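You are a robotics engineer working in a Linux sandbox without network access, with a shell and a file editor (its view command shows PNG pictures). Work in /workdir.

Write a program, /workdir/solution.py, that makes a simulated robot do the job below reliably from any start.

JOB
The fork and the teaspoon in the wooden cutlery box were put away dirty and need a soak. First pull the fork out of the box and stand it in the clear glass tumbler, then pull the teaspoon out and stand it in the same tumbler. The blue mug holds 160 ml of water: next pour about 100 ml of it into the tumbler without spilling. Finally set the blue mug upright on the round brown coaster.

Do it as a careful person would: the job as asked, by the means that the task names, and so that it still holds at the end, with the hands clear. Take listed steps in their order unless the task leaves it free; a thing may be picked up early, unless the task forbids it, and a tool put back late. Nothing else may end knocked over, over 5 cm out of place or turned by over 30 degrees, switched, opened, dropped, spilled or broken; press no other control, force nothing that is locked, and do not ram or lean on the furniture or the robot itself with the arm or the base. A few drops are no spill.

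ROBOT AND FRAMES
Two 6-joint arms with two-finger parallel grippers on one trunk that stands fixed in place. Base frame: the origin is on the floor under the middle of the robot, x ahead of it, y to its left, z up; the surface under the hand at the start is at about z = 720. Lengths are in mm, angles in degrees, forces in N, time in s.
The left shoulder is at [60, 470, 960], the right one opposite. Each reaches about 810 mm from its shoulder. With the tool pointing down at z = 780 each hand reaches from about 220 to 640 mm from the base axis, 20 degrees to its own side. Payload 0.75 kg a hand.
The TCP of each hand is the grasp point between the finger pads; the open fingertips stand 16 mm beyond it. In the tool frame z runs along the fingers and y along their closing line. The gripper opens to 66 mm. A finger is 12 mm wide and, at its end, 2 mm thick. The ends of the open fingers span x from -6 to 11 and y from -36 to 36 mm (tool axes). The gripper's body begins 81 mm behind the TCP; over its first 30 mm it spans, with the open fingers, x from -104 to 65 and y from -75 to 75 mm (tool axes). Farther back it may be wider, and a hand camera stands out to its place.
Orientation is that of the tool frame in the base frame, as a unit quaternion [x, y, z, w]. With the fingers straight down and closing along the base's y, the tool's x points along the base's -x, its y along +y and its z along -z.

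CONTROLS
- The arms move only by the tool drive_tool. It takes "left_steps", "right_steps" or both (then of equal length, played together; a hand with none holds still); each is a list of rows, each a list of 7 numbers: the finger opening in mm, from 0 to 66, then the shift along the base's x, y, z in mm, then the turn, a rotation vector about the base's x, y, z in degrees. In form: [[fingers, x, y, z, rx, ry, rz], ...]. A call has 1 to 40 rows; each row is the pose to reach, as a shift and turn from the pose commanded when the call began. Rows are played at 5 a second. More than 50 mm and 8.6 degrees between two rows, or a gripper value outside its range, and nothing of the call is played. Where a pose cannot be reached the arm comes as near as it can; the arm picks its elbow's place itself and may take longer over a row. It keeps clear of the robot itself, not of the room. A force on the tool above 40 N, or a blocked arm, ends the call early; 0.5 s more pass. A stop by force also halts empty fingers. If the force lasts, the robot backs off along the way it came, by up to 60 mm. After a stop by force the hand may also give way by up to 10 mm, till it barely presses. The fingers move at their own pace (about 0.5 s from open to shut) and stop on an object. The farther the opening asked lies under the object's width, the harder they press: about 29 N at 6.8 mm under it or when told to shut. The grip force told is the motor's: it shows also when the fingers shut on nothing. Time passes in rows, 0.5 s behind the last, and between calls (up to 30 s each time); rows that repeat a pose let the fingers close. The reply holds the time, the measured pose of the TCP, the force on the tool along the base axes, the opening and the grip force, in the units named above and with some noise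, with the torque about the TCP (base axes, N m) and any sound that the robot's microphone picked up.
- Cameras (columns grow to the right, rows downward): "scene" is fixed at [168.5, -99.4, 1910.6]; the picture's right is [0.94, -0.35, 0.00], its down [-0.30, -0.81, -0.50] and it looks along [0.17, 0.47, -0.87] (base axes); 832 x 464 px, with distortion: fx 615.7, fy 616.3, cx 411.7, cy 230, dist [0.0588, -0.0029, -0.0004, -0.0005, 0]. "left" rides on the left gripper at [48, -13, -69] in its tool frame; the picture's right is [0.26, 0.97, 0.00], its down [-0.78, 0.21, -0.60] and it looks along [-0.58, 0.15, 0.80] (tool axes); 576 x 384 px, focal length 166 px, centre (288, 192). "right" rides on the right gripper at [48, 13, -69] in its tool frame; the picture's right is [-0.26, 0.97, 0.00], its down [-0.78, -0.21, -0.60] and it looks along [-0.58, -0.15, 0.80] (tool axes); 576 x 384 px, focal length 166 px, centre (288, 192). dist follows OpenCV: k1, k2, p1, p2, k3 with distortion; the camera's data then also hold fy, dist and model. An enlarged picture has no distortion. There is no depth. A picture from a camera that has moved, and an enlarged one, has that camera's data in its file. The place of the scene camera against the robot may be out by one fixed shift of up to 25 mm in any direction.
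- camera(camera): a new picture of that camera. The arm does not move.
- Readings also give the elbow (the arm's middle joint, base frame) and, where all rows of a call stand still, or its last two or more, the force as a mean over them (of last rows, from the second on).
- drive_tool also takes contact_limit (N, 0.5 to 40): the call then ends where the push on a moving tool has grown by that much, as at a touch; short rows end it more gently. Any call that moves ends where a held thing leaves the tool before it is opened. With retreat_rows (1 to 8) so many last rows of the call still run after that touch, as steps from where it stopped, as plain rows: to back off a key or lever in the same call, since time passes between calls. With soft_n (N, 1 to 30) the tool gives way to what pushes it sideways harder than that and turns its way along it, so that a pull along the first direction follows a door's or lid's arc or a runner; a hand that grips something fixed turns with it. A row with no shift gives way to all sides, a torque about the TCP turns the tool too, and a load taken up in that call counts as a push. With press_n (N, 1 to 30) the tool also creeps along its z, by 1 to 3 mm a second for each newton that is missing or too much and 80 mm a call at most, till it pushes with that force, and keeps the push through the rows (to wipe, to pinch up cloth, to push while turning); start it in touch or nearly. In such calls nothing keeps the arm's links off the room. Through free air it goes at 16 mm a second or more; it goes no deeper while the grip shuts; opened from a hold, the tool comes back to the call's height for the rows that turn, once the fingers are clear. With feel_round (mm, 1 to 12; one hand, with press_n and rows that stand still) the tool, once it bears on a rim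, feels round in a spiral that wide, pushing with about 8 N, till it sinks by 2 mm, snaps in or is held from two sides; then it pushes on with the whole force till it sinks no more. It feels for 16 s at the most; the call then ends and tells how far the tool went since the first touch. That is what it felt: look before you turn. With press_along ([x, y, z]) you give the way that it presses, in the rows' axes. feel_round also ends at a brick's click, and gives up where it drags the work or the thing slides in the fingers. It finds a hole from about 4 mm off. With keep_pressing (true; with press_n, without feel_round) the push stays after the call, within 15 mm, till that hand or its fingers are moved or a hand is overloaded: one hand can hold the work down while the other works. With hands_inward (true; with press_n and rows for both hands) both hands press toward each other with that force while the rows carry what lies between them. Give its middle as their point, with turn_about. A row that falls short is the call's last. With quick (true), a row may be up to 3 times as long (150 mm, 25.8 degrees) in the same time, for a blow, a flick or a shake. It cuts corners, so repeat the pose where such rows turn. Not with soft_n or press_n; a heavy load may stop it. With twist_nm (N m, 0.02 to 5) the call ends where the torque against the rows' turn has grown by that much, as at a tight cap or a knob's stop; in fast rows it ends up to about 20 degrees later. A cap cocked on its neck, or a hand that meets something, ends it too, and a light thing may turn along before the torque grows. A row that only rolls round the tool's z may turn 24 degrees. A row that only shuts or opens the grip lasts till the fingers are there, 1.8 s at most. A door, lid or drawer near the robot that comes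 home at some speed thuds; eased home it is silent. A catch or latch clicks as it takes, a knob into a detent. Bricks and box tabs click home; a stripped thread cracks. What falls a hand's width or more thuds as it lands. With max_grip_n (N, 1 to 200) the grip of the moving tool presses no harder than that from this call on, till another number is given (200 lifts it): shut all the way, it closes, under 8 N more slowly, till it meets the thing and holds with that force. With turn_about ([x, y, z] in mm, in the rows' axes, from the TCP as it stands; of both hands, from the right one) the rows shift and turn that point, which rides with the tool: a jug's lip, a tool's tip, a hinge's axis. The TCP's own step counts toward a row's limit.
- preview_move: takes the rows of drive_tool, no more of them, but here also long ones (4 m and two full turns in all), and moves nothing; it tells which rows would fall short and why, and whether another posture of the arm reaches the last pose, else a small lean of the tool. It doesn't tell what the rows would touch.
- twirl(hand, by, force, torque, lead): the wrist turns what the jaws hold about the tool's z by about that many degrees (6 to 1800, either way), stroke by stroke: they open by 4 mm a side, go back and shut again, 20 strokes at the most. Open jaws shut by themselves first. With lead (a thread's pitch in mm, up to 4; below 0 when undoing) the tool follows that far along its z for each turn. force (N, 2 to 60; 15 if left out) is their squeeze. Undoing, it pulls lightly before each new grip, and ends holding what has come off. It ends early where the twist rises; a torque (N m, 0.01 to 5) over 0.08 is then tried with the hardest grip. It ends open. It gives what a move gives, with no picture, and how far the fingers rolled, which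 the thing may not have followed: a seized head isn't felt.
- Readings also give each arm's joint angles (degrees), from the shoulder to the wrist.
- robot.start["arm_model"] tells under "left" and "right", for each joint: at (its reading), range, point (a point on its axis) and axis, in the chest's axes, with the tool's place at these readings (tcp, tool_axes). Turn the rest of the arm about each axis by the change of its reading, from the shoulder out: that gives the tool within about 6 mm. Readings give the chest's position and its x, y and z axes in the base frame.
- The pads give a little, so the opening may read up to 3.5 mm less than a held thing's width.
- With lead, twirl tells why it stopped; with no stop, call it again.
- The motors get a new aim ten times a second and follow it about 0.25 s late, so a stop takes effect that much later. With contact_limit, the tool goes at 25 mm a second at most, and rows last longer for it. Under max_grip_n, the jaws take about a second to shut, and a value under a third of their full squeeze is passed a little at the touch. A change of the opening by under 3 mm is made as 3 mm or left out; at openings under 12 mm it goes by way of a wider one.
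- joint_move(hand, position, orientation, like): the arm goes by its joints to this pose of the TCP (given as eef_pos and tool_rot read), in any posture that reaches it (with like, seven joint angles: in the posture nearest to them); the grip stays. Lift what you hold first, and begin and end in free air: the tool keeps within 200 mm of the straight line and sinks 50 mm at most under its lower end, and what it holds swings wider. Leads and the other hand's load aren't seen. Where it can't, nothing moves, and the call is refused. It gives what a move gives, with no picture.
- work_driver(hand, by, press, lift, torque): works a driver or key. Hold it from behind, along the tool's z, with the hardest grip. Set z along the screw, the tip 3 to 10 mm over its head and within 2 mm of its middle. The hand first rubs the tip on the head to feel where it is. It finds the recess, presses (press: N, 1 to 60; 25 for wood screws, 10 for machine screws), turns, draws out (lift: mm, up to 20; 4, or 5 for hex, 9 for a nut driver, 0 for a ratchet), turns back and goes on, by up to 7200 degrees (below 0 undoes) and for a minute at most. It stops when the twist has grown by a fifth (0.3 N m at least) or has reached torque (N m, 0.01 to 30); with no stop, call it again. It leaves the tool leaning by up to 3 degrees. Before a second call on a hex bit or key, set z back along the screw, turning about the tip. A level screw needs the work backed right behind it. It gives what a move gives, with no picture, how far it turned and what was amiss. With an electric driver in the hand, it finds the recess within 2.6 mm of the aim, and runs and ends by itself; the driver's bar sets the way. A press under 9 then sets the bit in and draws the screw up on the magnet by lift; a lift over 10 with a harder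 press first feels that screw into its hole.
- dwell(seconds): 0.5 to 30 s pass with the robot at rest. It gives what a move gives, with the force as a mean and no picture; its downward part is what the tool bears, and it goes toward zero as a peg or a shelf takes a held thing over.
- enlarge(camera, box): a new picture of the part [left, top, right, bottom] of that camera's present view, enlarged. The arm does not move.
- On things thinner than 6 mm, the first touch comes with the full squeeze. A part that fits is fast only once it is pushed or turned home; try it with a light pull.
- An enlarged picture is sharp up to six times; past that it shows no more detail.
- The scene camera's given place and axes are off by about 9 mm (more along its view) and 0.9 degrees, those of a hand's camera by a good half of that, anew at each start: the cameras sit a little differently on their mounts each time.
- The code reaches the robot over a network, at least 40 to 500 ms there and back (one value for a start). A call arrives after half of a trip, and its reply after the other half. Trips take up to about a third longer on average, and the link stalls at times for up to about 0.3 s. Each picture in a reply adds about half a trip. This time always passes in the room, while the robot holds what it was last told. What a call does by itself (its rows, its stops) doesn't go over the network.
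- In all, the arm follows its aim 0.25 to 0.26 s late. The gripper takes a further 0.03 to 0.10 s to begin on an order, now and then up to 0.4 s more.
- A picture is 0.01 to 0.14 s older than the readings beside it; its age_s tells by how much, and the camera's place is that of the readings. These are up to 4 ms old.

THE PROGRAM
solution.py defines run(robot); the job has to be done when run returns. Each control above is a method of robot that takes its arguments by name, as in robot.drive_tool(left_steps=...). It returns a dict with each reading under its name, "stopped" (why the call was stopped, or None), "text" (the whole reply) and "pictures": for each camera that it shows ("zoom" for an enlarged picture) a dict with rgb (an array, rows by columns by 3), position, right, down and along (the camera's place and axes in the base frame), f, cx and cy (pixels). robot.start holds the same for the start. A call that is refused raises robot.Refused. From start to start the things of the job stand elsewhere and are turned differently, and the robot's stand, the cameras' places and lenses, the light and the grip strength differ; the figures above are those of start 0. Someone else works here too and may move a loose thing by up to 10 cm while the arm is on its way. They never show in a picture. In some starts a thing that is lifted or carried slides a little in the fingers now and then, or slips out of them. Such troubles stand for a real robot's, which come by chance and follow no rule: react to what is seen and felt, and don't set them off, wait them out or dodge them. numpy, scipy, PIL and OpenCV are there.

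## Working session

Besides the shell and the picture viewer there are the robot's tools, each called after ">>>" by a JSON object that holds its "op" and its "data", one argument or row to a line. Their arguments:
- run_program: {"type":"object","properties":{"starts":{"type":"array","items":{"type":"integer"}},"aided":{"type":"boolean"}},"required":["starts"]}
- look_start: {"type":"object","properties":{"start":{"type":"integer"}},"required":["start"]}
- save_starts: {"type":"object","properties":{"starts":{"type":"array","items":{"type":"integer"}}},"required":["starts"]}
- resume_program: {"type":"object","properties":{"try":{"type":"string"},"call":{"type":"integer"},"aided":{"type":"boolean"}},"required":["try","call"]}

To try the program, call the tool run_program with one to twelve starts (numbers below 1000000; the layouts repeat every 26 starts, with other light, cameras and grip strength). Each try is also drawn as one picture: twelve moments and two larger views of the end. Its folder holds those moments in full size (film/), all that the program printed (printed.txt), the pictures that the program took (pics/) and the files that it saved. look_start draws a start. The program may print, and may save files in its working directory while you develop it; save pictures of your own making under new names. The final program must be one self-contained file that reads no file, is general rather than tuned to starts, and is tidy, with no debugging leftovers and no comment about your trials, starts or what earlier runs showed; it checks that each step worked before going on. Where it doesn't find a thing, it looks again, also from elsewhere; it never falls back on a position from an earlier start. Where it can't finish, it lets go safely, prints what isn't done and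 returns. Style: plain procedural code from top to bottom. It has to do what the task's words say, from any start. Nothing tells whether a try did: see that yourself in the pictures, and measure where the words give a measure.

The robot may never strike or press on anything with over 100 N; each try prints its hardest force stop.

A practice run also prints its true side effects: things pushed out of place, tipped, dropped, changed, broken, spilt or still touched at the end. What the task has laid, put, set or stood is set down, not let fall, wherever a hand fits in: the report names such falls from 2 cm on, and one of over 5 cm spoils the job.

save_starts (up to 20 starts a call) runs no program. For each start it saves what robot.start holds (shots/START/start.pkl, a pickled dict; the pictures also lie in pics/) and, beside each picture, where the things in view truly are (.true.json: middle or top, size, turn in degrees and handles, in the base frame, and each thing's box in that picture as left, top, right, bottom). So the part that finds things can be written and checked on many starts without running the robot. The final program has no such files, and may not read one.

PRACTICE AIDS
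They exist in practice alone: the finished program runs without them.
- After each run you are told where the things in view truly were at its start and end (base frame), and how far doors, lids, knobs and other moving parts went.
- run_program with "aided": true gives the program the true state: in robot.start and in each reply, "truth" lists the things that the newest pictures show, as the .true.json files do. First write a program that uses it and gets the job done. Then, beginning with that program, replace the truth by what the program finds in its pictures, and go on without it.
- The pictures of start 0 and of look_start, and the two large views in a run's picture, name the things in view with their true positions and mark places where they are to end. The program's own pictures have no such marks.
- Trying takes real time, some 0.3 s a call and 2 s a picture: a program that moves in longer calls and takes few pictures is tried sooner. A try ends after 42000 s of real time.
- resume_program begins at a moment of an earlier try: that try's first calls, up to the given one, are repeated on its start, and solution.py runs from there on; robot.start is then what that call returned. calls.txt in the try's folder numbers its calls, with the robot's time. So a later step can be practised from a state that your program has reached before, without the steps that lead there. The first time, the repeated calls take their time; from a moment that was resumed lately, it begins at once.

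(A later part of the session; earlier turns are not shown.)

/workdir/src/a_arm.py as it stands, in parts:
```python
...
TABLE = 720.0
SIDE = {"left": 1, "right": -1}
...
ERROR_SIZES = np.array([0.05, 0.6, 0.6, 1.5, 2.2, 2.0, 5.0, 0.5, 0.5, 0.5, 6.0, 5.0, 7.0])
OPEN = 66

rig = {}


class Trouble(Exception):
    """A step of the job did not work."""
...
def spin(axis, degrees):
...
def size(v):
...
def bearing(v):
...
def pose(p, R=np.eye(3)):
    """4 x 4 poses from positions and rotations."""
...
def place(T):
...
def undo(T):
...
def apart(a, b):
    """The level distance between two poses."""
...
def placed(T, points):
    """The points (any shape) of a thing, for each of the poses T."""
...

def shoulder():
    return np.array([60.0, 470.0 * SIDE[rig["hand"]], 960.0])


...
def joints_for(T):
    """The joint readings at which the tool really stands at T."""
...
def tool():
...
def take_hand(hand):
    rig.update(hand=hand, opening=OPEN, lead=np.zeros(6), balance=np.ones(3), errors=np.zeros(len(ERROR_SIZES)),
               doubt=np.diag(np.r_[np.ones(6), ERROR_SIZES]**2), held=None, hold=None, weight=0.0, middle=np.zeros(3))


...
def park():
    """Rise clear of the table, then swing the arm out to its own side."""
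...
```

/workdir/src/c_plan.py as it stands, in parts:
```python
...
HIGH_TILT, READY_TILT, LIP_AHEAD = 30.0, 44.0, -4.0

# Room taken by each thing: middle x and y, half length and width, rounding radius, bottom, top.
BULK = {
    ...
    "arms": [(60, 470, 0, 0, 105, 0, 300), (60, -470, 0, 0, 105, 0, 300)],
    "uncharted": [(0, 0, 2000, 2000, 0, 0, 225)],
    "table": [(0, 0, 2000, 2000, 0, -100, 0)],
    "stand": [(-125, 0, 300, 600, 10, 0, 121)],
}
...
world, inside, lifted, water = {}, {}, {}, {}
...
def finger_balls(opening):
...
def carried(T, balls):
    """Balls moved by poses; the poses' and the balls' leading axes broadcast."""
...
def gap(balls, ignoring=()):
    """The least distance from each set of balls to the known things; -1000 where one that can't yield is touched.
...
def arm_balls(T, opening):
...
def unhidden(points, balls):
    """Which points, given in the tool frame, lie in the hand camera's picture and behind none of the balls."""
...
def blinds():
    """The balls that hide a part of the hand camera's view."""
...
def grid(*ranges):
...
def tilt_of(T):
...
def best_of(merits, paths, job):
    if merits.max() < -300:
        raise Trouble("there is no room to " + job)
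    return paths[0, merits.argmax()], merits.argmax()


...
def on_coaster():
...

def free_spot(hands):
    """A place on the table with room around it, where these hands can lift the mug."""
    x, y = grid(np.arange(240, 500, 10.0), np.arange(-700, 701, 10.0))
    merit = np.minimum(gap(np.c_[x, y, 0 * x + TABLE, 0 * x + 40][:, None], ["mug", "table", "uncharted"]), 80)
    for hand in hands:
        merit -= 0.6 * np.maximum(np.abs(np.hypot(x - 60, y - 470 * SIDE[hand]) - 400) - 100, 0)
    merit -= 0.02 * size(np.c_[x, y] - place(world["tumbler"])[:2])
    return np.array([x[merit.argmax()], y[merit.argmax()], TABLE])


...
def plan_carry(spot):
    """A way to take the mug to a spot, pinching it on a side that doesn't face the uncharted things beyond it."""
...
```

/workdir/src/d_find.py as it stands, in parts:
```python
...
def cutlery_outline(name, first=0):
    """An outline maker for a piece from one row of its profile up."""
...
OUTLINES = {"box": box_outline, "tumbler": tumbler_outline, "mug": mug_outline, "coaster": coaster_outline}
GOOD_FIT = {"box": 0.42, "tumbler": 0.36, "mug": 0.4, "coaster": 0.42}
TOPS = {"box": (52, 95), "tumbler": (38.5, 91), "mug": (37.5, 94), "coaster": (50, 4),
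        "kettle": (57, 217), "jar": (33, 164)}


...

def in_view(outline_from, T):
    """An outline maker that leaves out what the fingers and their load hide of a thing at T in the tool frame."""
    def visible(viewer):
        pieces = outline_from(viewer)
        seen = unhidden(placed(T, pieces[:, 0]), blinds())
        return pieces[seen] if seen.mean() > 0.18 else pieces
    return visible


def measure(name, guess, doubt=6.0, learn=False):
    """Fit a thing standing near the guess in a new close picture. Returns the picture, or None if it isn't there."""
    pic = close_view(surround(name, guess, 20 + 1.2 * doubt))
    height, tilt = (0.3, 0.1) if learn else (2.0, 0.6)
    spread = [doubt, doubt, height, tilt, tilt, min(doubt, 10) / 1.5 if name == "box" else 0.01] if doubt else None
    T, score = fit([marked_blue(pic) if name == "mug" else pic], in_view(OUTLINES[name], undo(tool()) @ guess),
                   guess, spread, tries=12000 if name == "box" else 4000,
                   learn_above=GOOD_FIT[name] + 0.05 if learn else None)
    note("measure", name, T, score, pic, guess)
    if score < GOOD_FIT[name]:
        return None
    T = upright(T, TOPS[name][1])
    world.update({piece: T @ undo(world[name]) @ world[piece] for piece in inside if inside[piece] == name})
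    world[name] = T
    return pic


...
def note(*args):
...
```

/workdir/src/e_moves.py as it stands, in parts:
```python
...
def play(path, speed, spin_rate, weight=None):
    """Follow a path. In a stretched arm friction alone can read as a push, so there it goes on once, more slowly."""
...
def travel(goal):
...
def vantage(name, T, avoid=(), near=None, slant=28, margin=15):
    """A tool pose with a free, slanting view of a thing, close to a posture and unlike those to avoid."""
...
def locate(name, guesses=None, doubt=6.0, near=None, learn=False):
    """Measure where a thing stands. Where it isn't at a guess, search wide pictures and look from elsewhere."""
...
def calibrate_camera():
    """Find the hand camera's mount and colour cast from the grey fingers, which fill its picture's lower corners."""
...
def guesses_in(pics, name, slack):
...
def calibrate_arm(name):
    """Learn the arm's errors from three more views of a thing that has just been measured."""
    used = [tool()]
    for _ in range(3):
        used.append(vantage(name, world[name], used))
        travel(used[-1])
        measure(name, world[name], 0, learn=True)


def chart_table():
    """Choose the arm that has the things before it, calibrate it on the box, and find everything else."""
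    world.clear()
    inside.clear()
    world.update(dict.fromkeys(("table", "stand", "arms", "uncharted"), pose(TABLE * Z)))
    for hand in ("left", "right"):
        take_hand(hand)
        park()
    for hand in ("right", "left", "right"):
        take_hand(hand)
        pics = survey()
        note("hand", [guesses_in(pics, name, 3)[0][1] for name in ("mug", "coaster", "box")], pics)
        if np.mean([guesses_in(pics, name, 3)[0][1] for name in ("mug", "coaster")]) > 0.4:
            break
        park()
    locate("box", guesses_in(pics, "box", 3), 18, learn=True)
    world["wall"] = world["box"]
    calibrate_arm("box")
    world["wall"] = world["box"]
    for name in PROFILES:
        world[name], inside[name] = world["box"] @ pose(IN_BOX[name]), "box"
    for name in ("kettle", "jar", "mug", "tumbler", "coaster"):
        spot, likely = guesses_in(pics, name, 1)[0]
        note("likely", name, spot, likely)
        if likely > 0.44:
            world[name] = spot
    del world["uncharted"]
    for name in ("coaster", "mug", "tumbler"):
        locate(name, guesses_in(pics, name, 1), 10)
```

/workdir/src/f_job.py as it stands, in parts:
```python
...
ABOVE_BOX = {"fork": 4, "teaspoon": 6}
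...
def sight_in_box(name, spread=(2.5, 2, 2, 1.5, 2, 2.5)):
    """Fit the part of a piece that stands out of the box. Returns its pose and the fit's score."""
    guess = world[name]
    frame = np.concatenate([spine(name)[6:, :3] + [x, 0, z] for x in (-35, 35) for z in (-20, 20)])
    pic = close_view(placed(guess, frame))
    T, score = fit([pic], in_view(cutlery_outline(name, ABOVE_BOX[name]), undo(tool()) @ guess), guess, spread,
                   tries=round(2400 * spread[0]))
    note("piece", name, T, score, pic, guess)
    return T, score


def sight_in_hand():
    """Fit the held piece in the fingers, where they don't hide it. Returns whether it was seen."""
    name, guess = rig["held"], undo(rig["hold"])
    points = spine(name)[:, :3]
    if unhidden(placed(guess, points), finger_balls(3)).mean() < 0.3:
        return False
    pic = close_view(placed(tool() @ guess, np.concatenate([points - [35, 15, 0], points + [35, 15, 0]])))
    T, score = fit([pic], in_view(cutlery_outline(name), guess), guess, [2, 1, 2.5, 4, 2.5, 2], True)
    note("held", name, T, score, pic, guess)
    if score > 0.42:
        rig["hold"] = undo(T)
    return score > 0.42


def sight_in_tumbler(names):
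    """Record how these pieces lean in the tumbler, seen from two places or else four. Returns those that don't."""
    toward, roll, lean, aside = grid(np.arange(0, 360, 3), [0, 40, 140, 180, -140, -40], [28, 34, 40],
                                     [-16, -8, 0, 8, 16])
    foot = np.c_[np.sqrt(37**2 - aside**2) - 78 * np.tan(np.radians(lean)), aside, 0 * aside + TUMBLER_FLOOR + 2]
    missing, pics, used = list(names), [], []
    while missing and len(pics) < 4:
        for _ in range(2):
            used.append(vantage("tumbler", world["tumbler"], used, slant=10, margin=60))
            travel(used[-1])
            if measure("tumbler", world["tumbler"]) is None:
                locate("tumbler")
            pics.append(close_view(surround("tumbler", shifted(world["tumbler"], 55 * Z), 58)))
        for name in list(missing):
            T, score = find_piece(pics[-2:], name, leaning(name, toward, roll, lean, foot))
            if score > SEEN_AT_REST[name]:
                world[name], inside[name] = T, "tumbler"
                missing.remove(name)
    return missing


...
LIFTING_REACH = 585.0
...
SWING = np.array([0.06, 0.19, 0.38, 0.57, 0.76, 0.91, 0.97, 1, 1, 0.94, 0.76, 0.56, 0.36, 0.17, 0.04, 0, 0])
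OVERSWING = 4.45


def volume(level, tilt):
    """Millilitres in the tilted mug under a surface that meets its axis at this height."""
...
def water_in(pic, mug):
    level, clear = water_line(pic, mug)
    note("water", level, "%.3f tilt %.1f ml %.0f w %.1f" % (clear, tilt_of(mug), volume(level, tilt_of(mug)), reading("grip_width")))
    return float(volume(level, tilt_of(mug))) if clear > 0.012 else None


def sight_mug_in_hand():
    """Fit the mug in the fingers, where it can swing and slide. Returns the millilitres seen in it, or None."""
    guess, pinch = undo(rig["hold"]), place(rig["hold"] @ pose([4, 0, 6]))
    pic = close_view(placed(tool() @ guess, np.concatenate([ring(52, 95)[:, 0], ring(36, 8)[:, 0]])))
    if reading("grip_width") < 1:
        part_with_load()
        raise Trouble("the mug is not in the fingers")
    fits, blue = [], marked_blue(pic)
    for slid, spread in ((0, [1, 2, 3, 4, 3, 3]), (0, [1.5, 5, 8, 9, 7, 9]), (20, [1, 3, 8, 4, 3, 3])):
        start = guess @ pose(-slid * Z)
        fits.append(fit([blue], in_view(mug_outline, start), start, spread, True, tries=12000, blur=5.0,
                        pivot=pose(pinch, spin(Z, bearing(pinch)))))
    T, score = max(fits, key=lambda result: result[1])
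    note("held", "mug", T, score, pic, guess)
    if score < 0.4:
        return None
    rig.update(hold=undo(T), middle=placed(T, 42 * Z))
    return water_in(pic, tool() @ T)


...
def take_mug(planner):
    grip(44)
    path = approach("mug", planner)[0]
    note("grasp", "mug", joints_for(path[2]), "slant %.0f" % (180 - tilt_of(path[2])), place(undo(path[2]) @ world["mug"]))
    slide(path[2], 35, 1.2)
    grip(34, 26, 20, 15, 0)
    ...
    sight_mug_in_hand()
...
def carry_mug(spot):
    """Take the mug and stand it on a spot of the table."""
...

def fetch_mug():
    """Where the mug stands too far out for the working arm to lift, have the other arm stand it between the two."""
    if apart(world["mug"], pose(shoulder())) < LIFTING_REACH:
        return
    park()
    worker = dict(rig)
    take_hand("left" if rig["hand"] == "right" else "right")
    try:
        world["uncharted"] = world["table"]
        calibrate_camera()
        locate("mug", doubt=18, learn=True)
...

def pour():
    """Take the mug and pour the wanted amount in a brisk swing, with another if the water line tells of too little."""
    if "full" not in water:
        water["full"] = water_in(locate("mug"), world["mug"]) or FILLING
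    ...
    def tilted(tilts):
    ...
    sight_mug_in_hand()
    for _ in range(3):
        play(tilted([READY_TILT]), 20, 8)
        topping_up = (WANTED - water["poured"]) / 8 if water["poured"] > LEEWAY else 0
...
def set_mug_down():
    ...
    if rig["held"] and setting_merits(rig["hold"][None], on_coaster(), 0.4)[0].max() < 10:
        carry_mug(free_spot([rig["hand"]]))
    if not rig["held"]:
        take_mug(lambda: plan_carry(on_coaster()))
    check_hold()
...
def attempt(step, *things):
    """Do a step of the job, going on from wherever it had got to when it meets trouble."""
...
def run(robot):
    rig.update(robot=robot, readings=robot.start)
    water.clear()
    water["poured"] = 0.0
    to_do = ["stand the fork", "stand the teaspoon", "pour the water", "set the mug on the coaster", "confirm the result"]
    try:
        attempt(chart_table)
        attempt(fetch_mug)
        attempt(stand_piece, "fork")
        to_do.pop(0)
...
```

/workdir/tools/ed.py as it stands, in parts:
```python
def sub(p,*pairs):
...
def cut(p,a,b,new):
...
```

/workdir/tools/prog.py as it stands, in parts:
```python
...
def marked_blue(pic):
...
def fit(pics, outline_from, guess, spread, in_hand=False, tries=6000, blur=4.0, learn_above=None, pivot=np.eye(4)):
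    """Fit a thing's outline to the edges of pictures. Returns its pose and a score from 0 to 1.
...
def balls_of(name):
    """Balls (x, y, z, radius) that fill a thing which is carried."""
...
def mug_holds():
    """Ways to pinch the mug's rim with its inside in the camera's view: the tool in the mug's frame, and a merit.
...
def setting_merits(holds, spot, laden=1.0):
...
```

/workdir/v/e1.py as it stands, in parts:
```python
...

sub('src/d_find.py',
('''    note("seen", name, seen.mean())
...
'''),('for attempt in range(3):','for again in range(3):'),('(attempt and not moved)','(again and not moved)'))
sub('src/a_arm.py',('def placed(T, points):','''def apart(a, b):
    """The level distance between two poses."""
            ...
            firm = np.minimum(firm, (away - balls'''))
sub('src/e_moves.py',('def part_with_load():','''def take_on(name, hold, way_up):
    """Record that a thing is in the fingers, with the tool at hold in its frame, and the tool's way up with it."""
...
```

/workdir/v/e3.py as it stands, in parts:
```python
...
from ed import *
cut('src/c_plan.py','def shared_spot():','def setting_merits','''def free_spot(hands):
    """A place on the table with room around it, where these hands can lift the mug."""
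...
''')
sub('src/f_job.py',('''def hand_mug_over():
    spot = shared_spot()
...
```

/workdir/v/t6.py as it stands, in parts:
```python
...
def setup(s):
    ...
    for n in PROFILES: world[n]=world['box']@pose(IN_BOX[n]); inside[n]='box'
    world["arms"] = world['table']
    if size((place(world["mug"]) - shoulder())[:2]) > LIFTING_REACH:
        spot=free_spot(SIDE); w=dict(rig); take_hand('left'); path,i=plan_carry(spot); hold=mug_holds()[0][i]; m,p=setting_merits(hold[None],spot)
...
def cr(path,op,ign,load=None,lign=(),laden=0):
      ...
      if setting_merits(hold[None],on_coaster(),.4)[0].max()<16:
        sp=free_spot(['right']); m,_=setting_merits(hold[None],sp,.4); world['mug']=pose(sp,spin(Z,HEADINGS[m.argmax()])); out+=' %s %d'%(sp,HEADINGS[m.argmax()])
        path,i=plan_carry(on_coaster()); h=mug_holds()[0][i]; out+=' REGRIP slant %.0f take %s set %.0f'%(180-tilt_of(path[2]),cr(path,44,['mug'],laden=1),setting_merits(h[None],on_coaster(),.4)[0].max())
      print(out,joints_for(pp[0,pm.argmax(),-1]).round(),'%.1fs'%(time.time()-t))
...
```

View /workdir/v/a.png

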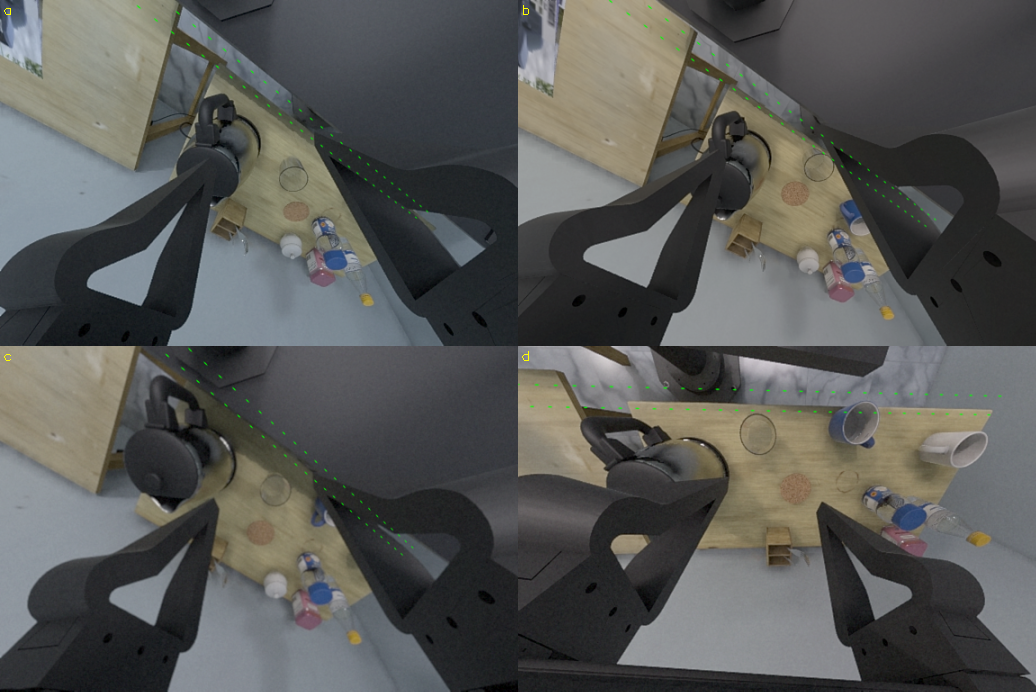

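```bash
cd /workdir && cat > v/e4.py <<'E'
import sys; sys.path.insert(0,'tools')
from ed import *
sub('src/a_arm.py',('rig = {}\n','# The state of the arm in use, and that of an arm which waits.\nrig, resting = {}, {}\n'),
('''def shoulder():
    return np.array([60.0, 470.0 * SIDE[rig["hand"]], 960.0])''','''def shoulder(hand=None):
    return np.array([60.0, 470.0 * SIDE[hand or rig["hand"]], 960.0])'''),
('''    rig.update(hand=hand, opening=OPEN, lead=np.zeros(6), balance=np.ones(3), errors=np.zeros(len(ERROR_SIZES)),
               doubt=np.diag(np.r_[np.ones(6), ERROR_SIZES]**2), held=None, hold=None, weight=0.0, middle=np.zeros(3))
''','''    rig.update(hand=hand, opening=OPEN, lead=np.zeros(6), balance=np.ones(3), calibrated=False,
               errors=np.zeros(len(ERROR_SIZES)), doubt=np.diag(np.r_[np.ones(6), ERROR_SIZES]**2),
               held=None, hold=None, weight=0.0, middle=np.zeros(3))
'''))
sub('src/c_plan.py',('''    "uncharted": [(0, 0, 2000, 2000, 0, 0, 225)],
''','''    "uncharted": [(0, 0, 2000, 2000, 0, 0, 225)],
    "far end": [(0, 1105, 2000, 1000, 0, 0, 225)],
'''),
('''    x, y = grid(np.arange(240, 500, 10.0), np.arange(-700, 701, 10.0))
    merit = np.minimum(gap(np.c_[x, y, 0 * x + TABLE, 0 * x + 40][:, None], ["mug", "table", "uncharted"]), 80)
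    for hand in hands:
        merit -= 0.6 * np.maximum(np.abs(np.hypot(x - 60, y - 470 * SIDE[hand]) - 400) - 100, 0)
    merit -= 0.02 * size(np.c_[x, y] - place(world["tumbler"])[:2])
    return np.array([x[merit.argmax()], y[merit.argmax()], TABLE])
''','''    across = [place(undo(world["wall"]) @ world[name])[1] for name in TOPS if name in world]
    x, y = grid(np.arange(-365, -100, 10.0), np.arange(min(across), max(across), 10.0))
    spots = world["wall"] @ pose(np.c_[x, y, 0 * x])
    merit = np.minimum(gap(carried(spots, np.array([(0, 0, 0, 40.0)])), ["mug", "table"]), 80)
    for hand in hands:
        merit -= 0.6 * np.maximum(np.abs(reach_to(spots, hand) - 410) - 110, 0)
    return place(spots)[np.argmax(merit - 0.02 * apart(spots, world["tumbler"]))]
'''),
('def free_spot(hands):','''def reach_to(T, hand):
    return apart(T, pose(shoulder(hand)))


def nearer_hand(name):
    return min(SIDE, key=lambda hand: reach_to(world[name], hand))


def free_spot(hands):'''),
('''# Room taken by each thing''','''# Radius and height of each thing's top.
TOPS = {"box": (52, 95), "tumbler": (38.5, 91), "mug": (37.5, 94), "coaster": (50, 4),
        "kettle": (57, 217), "jar": (33, 164)}
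# Room taken by each thing'''),
('''        raise Trouble("there is no room to " + job)
''','''        raise Trouble("there is no room to " + job)
    note("plan", job, merits.max().round())
'''))
sub('src/d_find.py',('''TOPS = {"box": (52, 95), "tumbler": (38.5, 91), "mug": (37.5, 94), "coaster": (50, 4),
        "kettle": (57, 217), "jar": (33, 164)}
''',''),
('''def in_view(outline_from, T):
    """An outline maker that leaves out what the fingers and their load hide of a thing at T in the tool frame."""
    def visible(viewer):
        pieces = outline_from(viewer)
        seen = unhidden(placed(T, pieces[:, 0]), blinds())
        return pieces[seen] if seen.mean() > 0.18 else pieces
''','''def in_view(outline_from, T, balls):
    """An outline maker that leaves out what the balls hide of a thing at T, all in the tool frame."""
    def visible(viewer):
        pieces = outline_from(viewer)
        seen = unhidden(placed(T, pieces[:, 0]), balls)
        return pieces[seen] if seen.mean() > 0.12 else pieces
'''),
('''    T, score = fit([marked_blue(pic) if name == "mug" else pic], in_view(OUTLINES[name], undo(tool()) @ guess),
                   guess, spread, tries=12000 if name == "box" else 4000,
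                   learn_above=GOOD_FIT[name] + 0.05 if learn else None)
''','''    outline = in_view(OUTLINES[name], undo(tool()) @ guess, blinds())
    T, score = fit([marked_blue(pic) if name == "mug" else pic], outline, guess, spread,
                   tries=12000 if name == "box" else 4000, learn_above=GOOD_FIT[name] + 0.05 if learn else None)
'''))
sub('src/e_moves.py',('''    used = [tool()]
    for _ in range(3):
        used.append(vantage(name, world[name], used))
        travel(used[-1])
        measure(name, world[name], 0, learn=True)
''','''    used, good = [tool()], 0
    for _ in range(5):
        used.append(vantage(name, world[name], used))
        travel(used[-1])
        good += measure(name, world[name], 0, learn=True) is not None
        if good == 3:
            rig["calibrated"] = True
            return
    raise Trouble("the views of the %s do not agree" % name)
'''),('''        locate(name, guesses_in(pics, name, 1), 10)
''','''        locate(name, guesses_in(pics, name, 1), 10)
    world["far end"] = pose([0, max(world[name][1, 3] for name in TOPS if name in world), TABLE])


def use_hand(hand):
    """Go on with this hand, which is calibrated on the mug when it is first needed."""
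    if hand != rig["hand"]:
        park()
        resting[rig["hand"]] = dict(rig)
        take_hand(hand)
        if hand in resting:
            rig.update(resting[hand], readings=rig["readings"])
            locate("mug", doubt=12)
    if not rig["calibrated"]:
        world["uncharted"] = world["table"]
        calibrate_camera()
        locate("mug", doubt=18, learn=True)
        calibrate_arm("mug")
        del world["uncharted"]
'''))
cut('src/f_job.py','def fetch_mug():','def pour():','''def fetch_mug():
    """Where the mug stands too far out for the working arm to lift, have the other arm stand it between the two."""
    worker = nearer_hand("box")
    if rig["held"] or reach_to(world["mug"], worker) > LIFTING_REACH:
        use_hand("left" if worker == "right" else "right")
        carry_mug(free_spot(SIDE))
    use_hand(worker)


''')
sub('src/f_job.py',('''    T, score = fit([pic], in_view(cutlery_outline(name, ABOVE_BOX[name]), undo(tool()) @ guess), guess, spread,
                   tries=round(2400 * spread[0]))
''','''    outline = in_view(cutlery_outline(name, ABOVE_BOX[name]), undo(tool()) @ guess, blinds())
    T, score = fit([pic], outline, guess, spread, tries=round(2400 * spread[0]))
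'''),('in_view(cutlery_outline(name), guess), guess','in_view(cutlery_outline(name), guess, blinds()), guess'),
('''    fits, blue = [], marked_blue(pic)
    for slid, spread in ((0, [1, 2, 3, 4, 3, 3]), (0, [1.5, 5, 8, 9, 7, 9]), (20, [1, 3, 8, 4, 3, 3])):
        start = guess @ pose(-slid * Z)
        fits.append(fit([blue], in_view(mug_outline, start), start, spread, True, tries=12000, blur=5.0,
                        pivot=pose(pinch, spin(Z, bearing(pinch)))))
    T, score = max(fits, key=lambda result: result[1])
    note("held", "mug", T, score, pic, guess)
    if score < 0.4:
''','''    fits, blue, rim = [], marked_blue(pic), in_view(mug_outline, guess, finger_balls(0) * [1, 1, 1, 0.7])
    for slid, spread, handicap in HOLD_CHANGES:
        T, score = fit([blue], rim, guess @ pose(-slid * Z), spread, True, tries=12000, blur=5.0,
                       pivot=pose(pinch + slid * Z, spin(Z, bearing(pinch))))
        fits.append((T, score - handicap))
    T, score = max(fits, key=lambda result: result[1])
    note("held", "mug", T, score, pic, guess)
    if score < 0.3:
'''),('''OVERSWING = 4.45
''','''OVERSWING = 4.45
# What the mug may have done in the fingers (stayed, swung or slid): the slide, the doubt, and a handicap on the score.
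HOLD_CHANGES = [(0, [1, 2, 3, 4, 3, 3], 0), (0, [1.5, 5, 8, 9, 5, 7], 0.03), (20, [1, 3, 8, 4, 3, 3], 0.03)]
'''),('''        fetch_mug()
        take_mug(plan_mug)''','''        attempt(fetch_mug)
        take_mug(plan_mug)'''),
('''    for _ in range(3):
        play(tilted([READY_TILT]), 20, 8)''','''    for _ in range(2):
        play(tilted([READY_TILT]), 20, 8)'''),
('clear > 0.012','clear > 0.018'),
('''        carry_mug(free_spot([rig["hand"]]))
    if not rig["held"]:
''','''        carry_mug(free_spot({rig["hand"], nearer_hand("coaster")}))
    if not rig["held"]:
        use_hand(nearer_hand("coaster"))
'''),('''    water.clear()
    water["poured"] = 0.0
''','''    resting.clear()
    water.update(full=None, poured=0.0)
'''),('if "full" not in water:','if not water["full"]:'),
('''note("grasp", "mug", joints_for(path[2]), "slant %.0f" % (180 - tilt_of(path[2])), place(undo(path[2]) @ world["mug"]))''',
'''note("grasp", "mug", joints_for(path[2]), "slant %.0f" % (180 - tilt_of(path[2])), "clear", gap(arm_balls(path, 44), ["mug"]).min())'''))
sub('v/t6.py',("""    world["arms"] = world['table']
""","""    world["arms"] = world['table']; world["far end"] = pose([0, max(world[name][1, 3] for name in TOPS if name in world), TABLE])
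"""),("sp=free_spot(['right'])","sp=free_spot({'right',nearer_hand('coaster')})"),("        path,i=plan_carry(on_coaster());","        take_hand(nearer_hand('coaster')); out+=rig['hand']; path,i=plan_carry(on_coaster());"))
E
python3 v/e4.py && python3 tools/build.py v/dev.py && python3 v/t6.py 0 1 3 5 8 14 21 24 25| cut -c1-290 | sed 's/ | fork.*| mug/ mug/'
```

```text
 0 mug g38/19 sl  0 pour 33/18 hd  50 set 55/17 [   7.   26.  121.  -43.  102. -107.] 11.6s
  fetch [312.1 123.3 720. ] [246.8 -13.2 720. ] pinch [  2.7 -35.2  75. ] slant 0 [-56.  34.  92.  -0.  53. 118.] [-66.  40.  82.   0.  58. -46.] 0.0
 1 mug g31/19 sl  0 pour 30/16 hd 130 set 55/-51 [246.5 -33.2 720. ] 20right REGRIP slant 20 take 19/25 set 43 [ 76.  36. 100. -55. 104.  49.] 3.2s
  fetch [353. 107. 720.] [284.7  14.9 720. ] pinch [-34.2   8.9  75. ] slant 0 [ -54.   31.   98.    0.   51. -131.] [ -65.   37.   88.    0.   56. -115.] 240.0
 3 mug g35/10 sl 10 pour 29/24 hd 160 set 34/19 [ 79.  37.  99. -69.  96.  39.] 5.3s
  fetch [276.3 132.2 720. ] [247.8  24.6 720. ] pinch [-20.6 -28.7  75. ] slant 0 [-62.  28. 104.  -0.  48. 152.] [-63.  37.  88.   0.  56. -13.] 0.0
 5 mug g28/16 sl  0 pour 32/19 hd 140 set 35/ 1 [ 75.  43.  85. -65. 101.  39.] 4.5s
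 8 mug g54/17 sl-10 pour 32/ 6 hd 260 set 24/-51 [ 20.  36. 101.  98.  69. -37.] 3.5s
  fetch [249.8  95.7 720. ] [250.4 -11.9 720. ] pinch [ 26.  -23.9  75. ] slant 0 [-62.  33.  94.  -0.  52.  69.] [-66.  40.  82.   0.  58. -46.] 0.0
14 mug g41/27 sl -0 pour 34/25 hd 320 set 36/19 [ 32.  39.  94.  69.  95. -41.] 8.7s
21 mug g40/ 9 sl  0 pour 30/20 hd 140 set 35/18 [ 81.  32. 107. -58. 100.  51.] 11.3s
  fetch [267.7 133.  720. ] [270.8   5.9 720. ] pinch [ 28.  -21.6  75. ] slant 0 [-57.  30. 101.  -0.  49.  69.] [-62.  40.  81.   0.  59. -22.] 0.0
24 mug g36/ 1 sl  0 pour 29/27 hd 170 set 35/-51 [270.8   5.9 720. ] 0left REGRIP slant 28 take 21/16 set 10 [-77.  61.  49.  86.  65. 159.] 5.1s
25 mug g37/35 sl  0 pour 26/ 5 hd 320 set 29/ 0 [ 24.  52.  68.  66. 106. 140.] 7.0s
```

```bash
cd /workdir && cat > v/t40.py <<'E'
import sys; sys.path.insert(0,'v')
from t6 import *
setup(24); take_hand('left'); print({k:place(v).round().tolist() for k,v in world.items() if k in TOPS})
holds,worth=mug_holds()
for far in (1,0):
    if not far: del world['far end']
    m,p=setting_merits(holds,on_coaster(),.4); sl=(180-tilt_of(holds)).round()
    for s in np.unique(sl):
        i=np.argmax(m.max(1)*1.0-1e4*(sl!=s)); j=m[i].argmax(); load=carried(undo(holds[i]),balls_of('mug'))
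        print(far,s,m[i,j].round(),cr(p[i,j,:3],4,['mug'],load,['mug','coaster','table'],.4),cr(p[i,j,2:],30,['mug']),joints_for(p[i,j,[0,2]]).round().tolist(),(place(p[i,j,2])-on_coaster()).round())
E
python3 v/t40.py
```

```text
  fetch [267.7 133.  720. ] [270.8   5.9 720. ] pinch [ 28.  -21.6  75. ] slant 0 [-57.  30. 101.  -0.  49.  69.] [-62.  40.  81.   0.  59. -22.] 0.0
{'box': [633.0, -179.0, 720.0], 'tumbler': [339.0, -121.0, 720.0], 'coaster': [479.0, 24.0, 720.0], 'kettle': [378.0, -316.0, 720.0], 'jar': [463.0, 140.0, 720.0], 'mug': [271.0, 6.0, 720.0]}
1 0.0 -760.0 -1000/-43 -1000/-38 [[-44.0, 69.0, 12.0, -0.0, 99.0, 6.0], [-44.0, 75.0, 12.0, -0.0, 93.0, 6.0]] [28. 22. 75.]
1 10.0 -760.0 11/-43 11/-38 [[-44.0, 70.0, 12.0, 1.0, 108.0, 6.0], [-44.0, 75.0, 12.0, 1.0, 103.0, 6.0]] [26. 23. 78.]
1 20.0 17.0 16/ 1 16/ 2 [[-51.0, 47.0, 56.0, 5.0, 57.0, 167.0], [-51.0, 51.0, 60.0, 5.0, 50.0, 166.0]] [-20. -28.  80.]
1 28.0 21.0 19/ 2 19/10 [[-54.0, 47.0, 57.0, 19.0, 53.0, 137.0], [-54.0, 52.0, 60.0, 21.0, 46.0, 134.0]] [ -8. -33.  82.]
1 36.0 30.0 26/ 4 26/11 [[-57.0, 48.0, 59.0, 33.0, 52.0, 118.0], [-57.0, 53.0, 61.0, 37.0, 46.0, 112.0]] [ -1. -34.  84.]
0 0.0 -760.0 -1000/-43 -1000/-38 [[-44.0, 69.0, 12.0, -0.0, 99.0, 6.0], [-44.0, 75.0, 12.0, -0.0, 93.0, 6.0]] [28. 22. 75.]
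0 10.0 -760.0 11/-43 11/-38 [[-44.0, 70.0, 12.0, 1.0, 108.0, 6.0], [-44.0, 75.0, 12.0, 1.0, 103.0, 6.0]] [26. 23. 78.]
0 20.0 17.0 16/ 1 16/ 2 [[-51.0, 47.0, 56.0, 5.0, 57.0, 167.0], [-51.0, 51.0, 60.0, 5.0, 50.0, 166.0]] [-20. -28.  80.]
0 28.0 21.0 19/ 2 19/10 [[-54.0, 47.0, 57.0, 19.0, 53.0, 137.0], [-54.0, 52.0, 60.0, 21.0, 46.0, 134.0]] [ -8. -33.  82.]
0 36.0 30.0 26/ 4 26/11 [[-57.0, 48.0, 59.0, 33.0, 52.0, 118.0], [-57.0, 53.0, 61.0, 37.0, 46.0, 112.0]] [ -1. -34.  84.]
```

```bash
cd /workdir && ls && wc -l src/*.py && cat tools/build.py && cat v/dev.py && cat tools/sm.sh
```

```text
pics
runs
shots
solution.py
src
src_ctx6
start0
tools
v
  250 src/a_arm.py
  219 src/b_eye.py
  357 src/c_plan.py
  195 src/d_find.py
  211 src/e_moves.py
  385 src/f_job.py
 1617 total
"build.py [extra.py] -> prog.py (all src parts) and a dev solution.py that records a tape"
import glob,sys
src=''.join(open(f).read() for f in sorted(glob.glob('/workdir/src/[a-z]_*.py')))
open('/workdir/tools/prog.py','w').write(src)
if len(sys.argv)>1 and sys.argv[1]=='final': open('/workdir/solution.py','w').write(src)
elif len(sys.argv)>1:
    open('/workdir/solution.py','w').write(src+'\n\nimport sys,pickle; sys.path.insert(0,"/workdir/tools")\nfrom rec import *\nfrom lay import things\n'+open(sys.argv[1]).read())
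N=[0]
def keep(pic,tag,**kw):
    N[0]+=1; d={k:v for k,v in pic.items() if isinstance(k,str) and k not in('tones','edges')}
    pickle.dump(dict(d,rig={k:v for k,v in rig.items() if k not in('robot','readings')},world=dict(world),**kw),open('%02d_%s.pkl'%(N[0],tag.replace(' ','_')),'wb')); return pic
LOG=open('log.txt','w')
def say(*a): print(*a,file=LOG,flush=True)
def note(kind,*a):
    head='%3d c%d t%d %s'%(N[0]+1,rig['robot'].n,rig['readings']['time_s'],kind)
    if kind in('measure','piece','held'):
        name,T,sc,pic,guess=a; keep(pic,kind+'_'+name,T=T,guess=guess,name=name,kind=kind,score=sc); d=undo(guess)@T
        say(head,name,'%.2f'%sc,place(T),'moved',place(d),turn_vector(axes(d)),rig['errors'][1:7] if name=='box' else '')
    elif kind=='hand':
        say(head,np.round(a[0],2).tolist()); [keep(p,'survey') for p in a[1]]
    elif kind=='pic': keep(a[1],a[0]); say(head,a[0])
    elif kind=='likely': say(head,a[0],place(a[1]),'%.2f'%a[2])
    elif kind=='snap':
        tag,T,name=a
        if SNAP: keep(wide_view(),tag,T=T,name=name,kind='snap'); keep(rig['robot'].enlarge(camera='scene',box=scene_box(place(T)+(0 if name in PROFILES else 90)*Z))['pictures']['zoom'],'scene')
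        say(head,tag,place(tool()),'w',reading('grip_width'))
    else: say(head,*a)
SNAP=False
def scene_box(p,half=70):
    pic=rig['robot'].start['pictures']['scene']; u,v=pixels(pic,placed(undo(camera_pose(pic)),p))
    u=np.clip(u,half*1.5,832-half*1.5); v=np.clip(v,half,464-half)
    return [int(u-half*1.5),int(v-half),int(u+half*1.5),int(v+half)]
_follow=follow
def follow(path,*a,**k):
    st=_follow(path,*a,**k)
    if st: say('     c%d follow'%rig['robot'].n,st and 'STOP' or '','err',path[-1]-joints(),'lever',levers(joints()).round(),'F',np.array(reading('force')).round(),'q',joints().round(),'w',reading('grip_width'),reading('finger_force'))
    return st
_run=run
def run(robot):
    import time; t=time.process_time()
    r=Rec(robot); r.say=say; r.held=lambda:rig.get('held')
    try: _run(r)
    except Exception as e:
        import traceback; say(traceback.format_exc()); print('FAILED',repr(e))
    finally: say('cpu %.0f'%(time.process_time()-t))
#!/bin/bash
# sm.sh run : one short summary per start
for d in /workdir/runs/$1_start*; do python3 - $d <<'P'
import sys,re
d=sys.argv[1]; L=open(d+'/log.txt').read(); s=int(d.split('start')[1])
f=lambda p:' '.join(re.findall(p,L))
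lo=lambda p:min(re.findall(p,L) or ['-'])
moved=sorted(set(re.findall(r'TRUTH c\d+ ([a-z ]+?) \[',L))-{'fork','teaspoon'})
print('%d(L%d) t%s'%(s,s%26,re.findall(r' t(\d+) ',L)[-1]),'hand',[round((float(a)+float(b))/2,2) for a,b in re.findall(r'hand \[(\S+), (\S+),',L)],'min box',lo(r'measure box (\S+)'),'tum',lo(r'measure tumbler (\S+)'),'mug',lo(r'measure mug (\S+)'),'coa',lo(r'measure coaster (\S+)'),'hf',lo(r'held fork (\S+)'),'ht',lo(r'held teaspoon (\S+)'),'hm',lo(r'held mug (\S+)'),'pf',lo(r'piece fork (\S+)'),'pt',lo(r'piece teaspoon (\S+)'),'| slant',f(r'slant (\S+)'),'ml',' '.join(m for t,m in re.findall(r'tilt (\S+) ml (\d+)',L) if float(t)<4),'poured',f(r"'poured': (\d+)"),'off',f(r' off (\d+)'),'moved',moved,'stops',L.count('STOP'),'retries',L.count('retry'))
P
done
```

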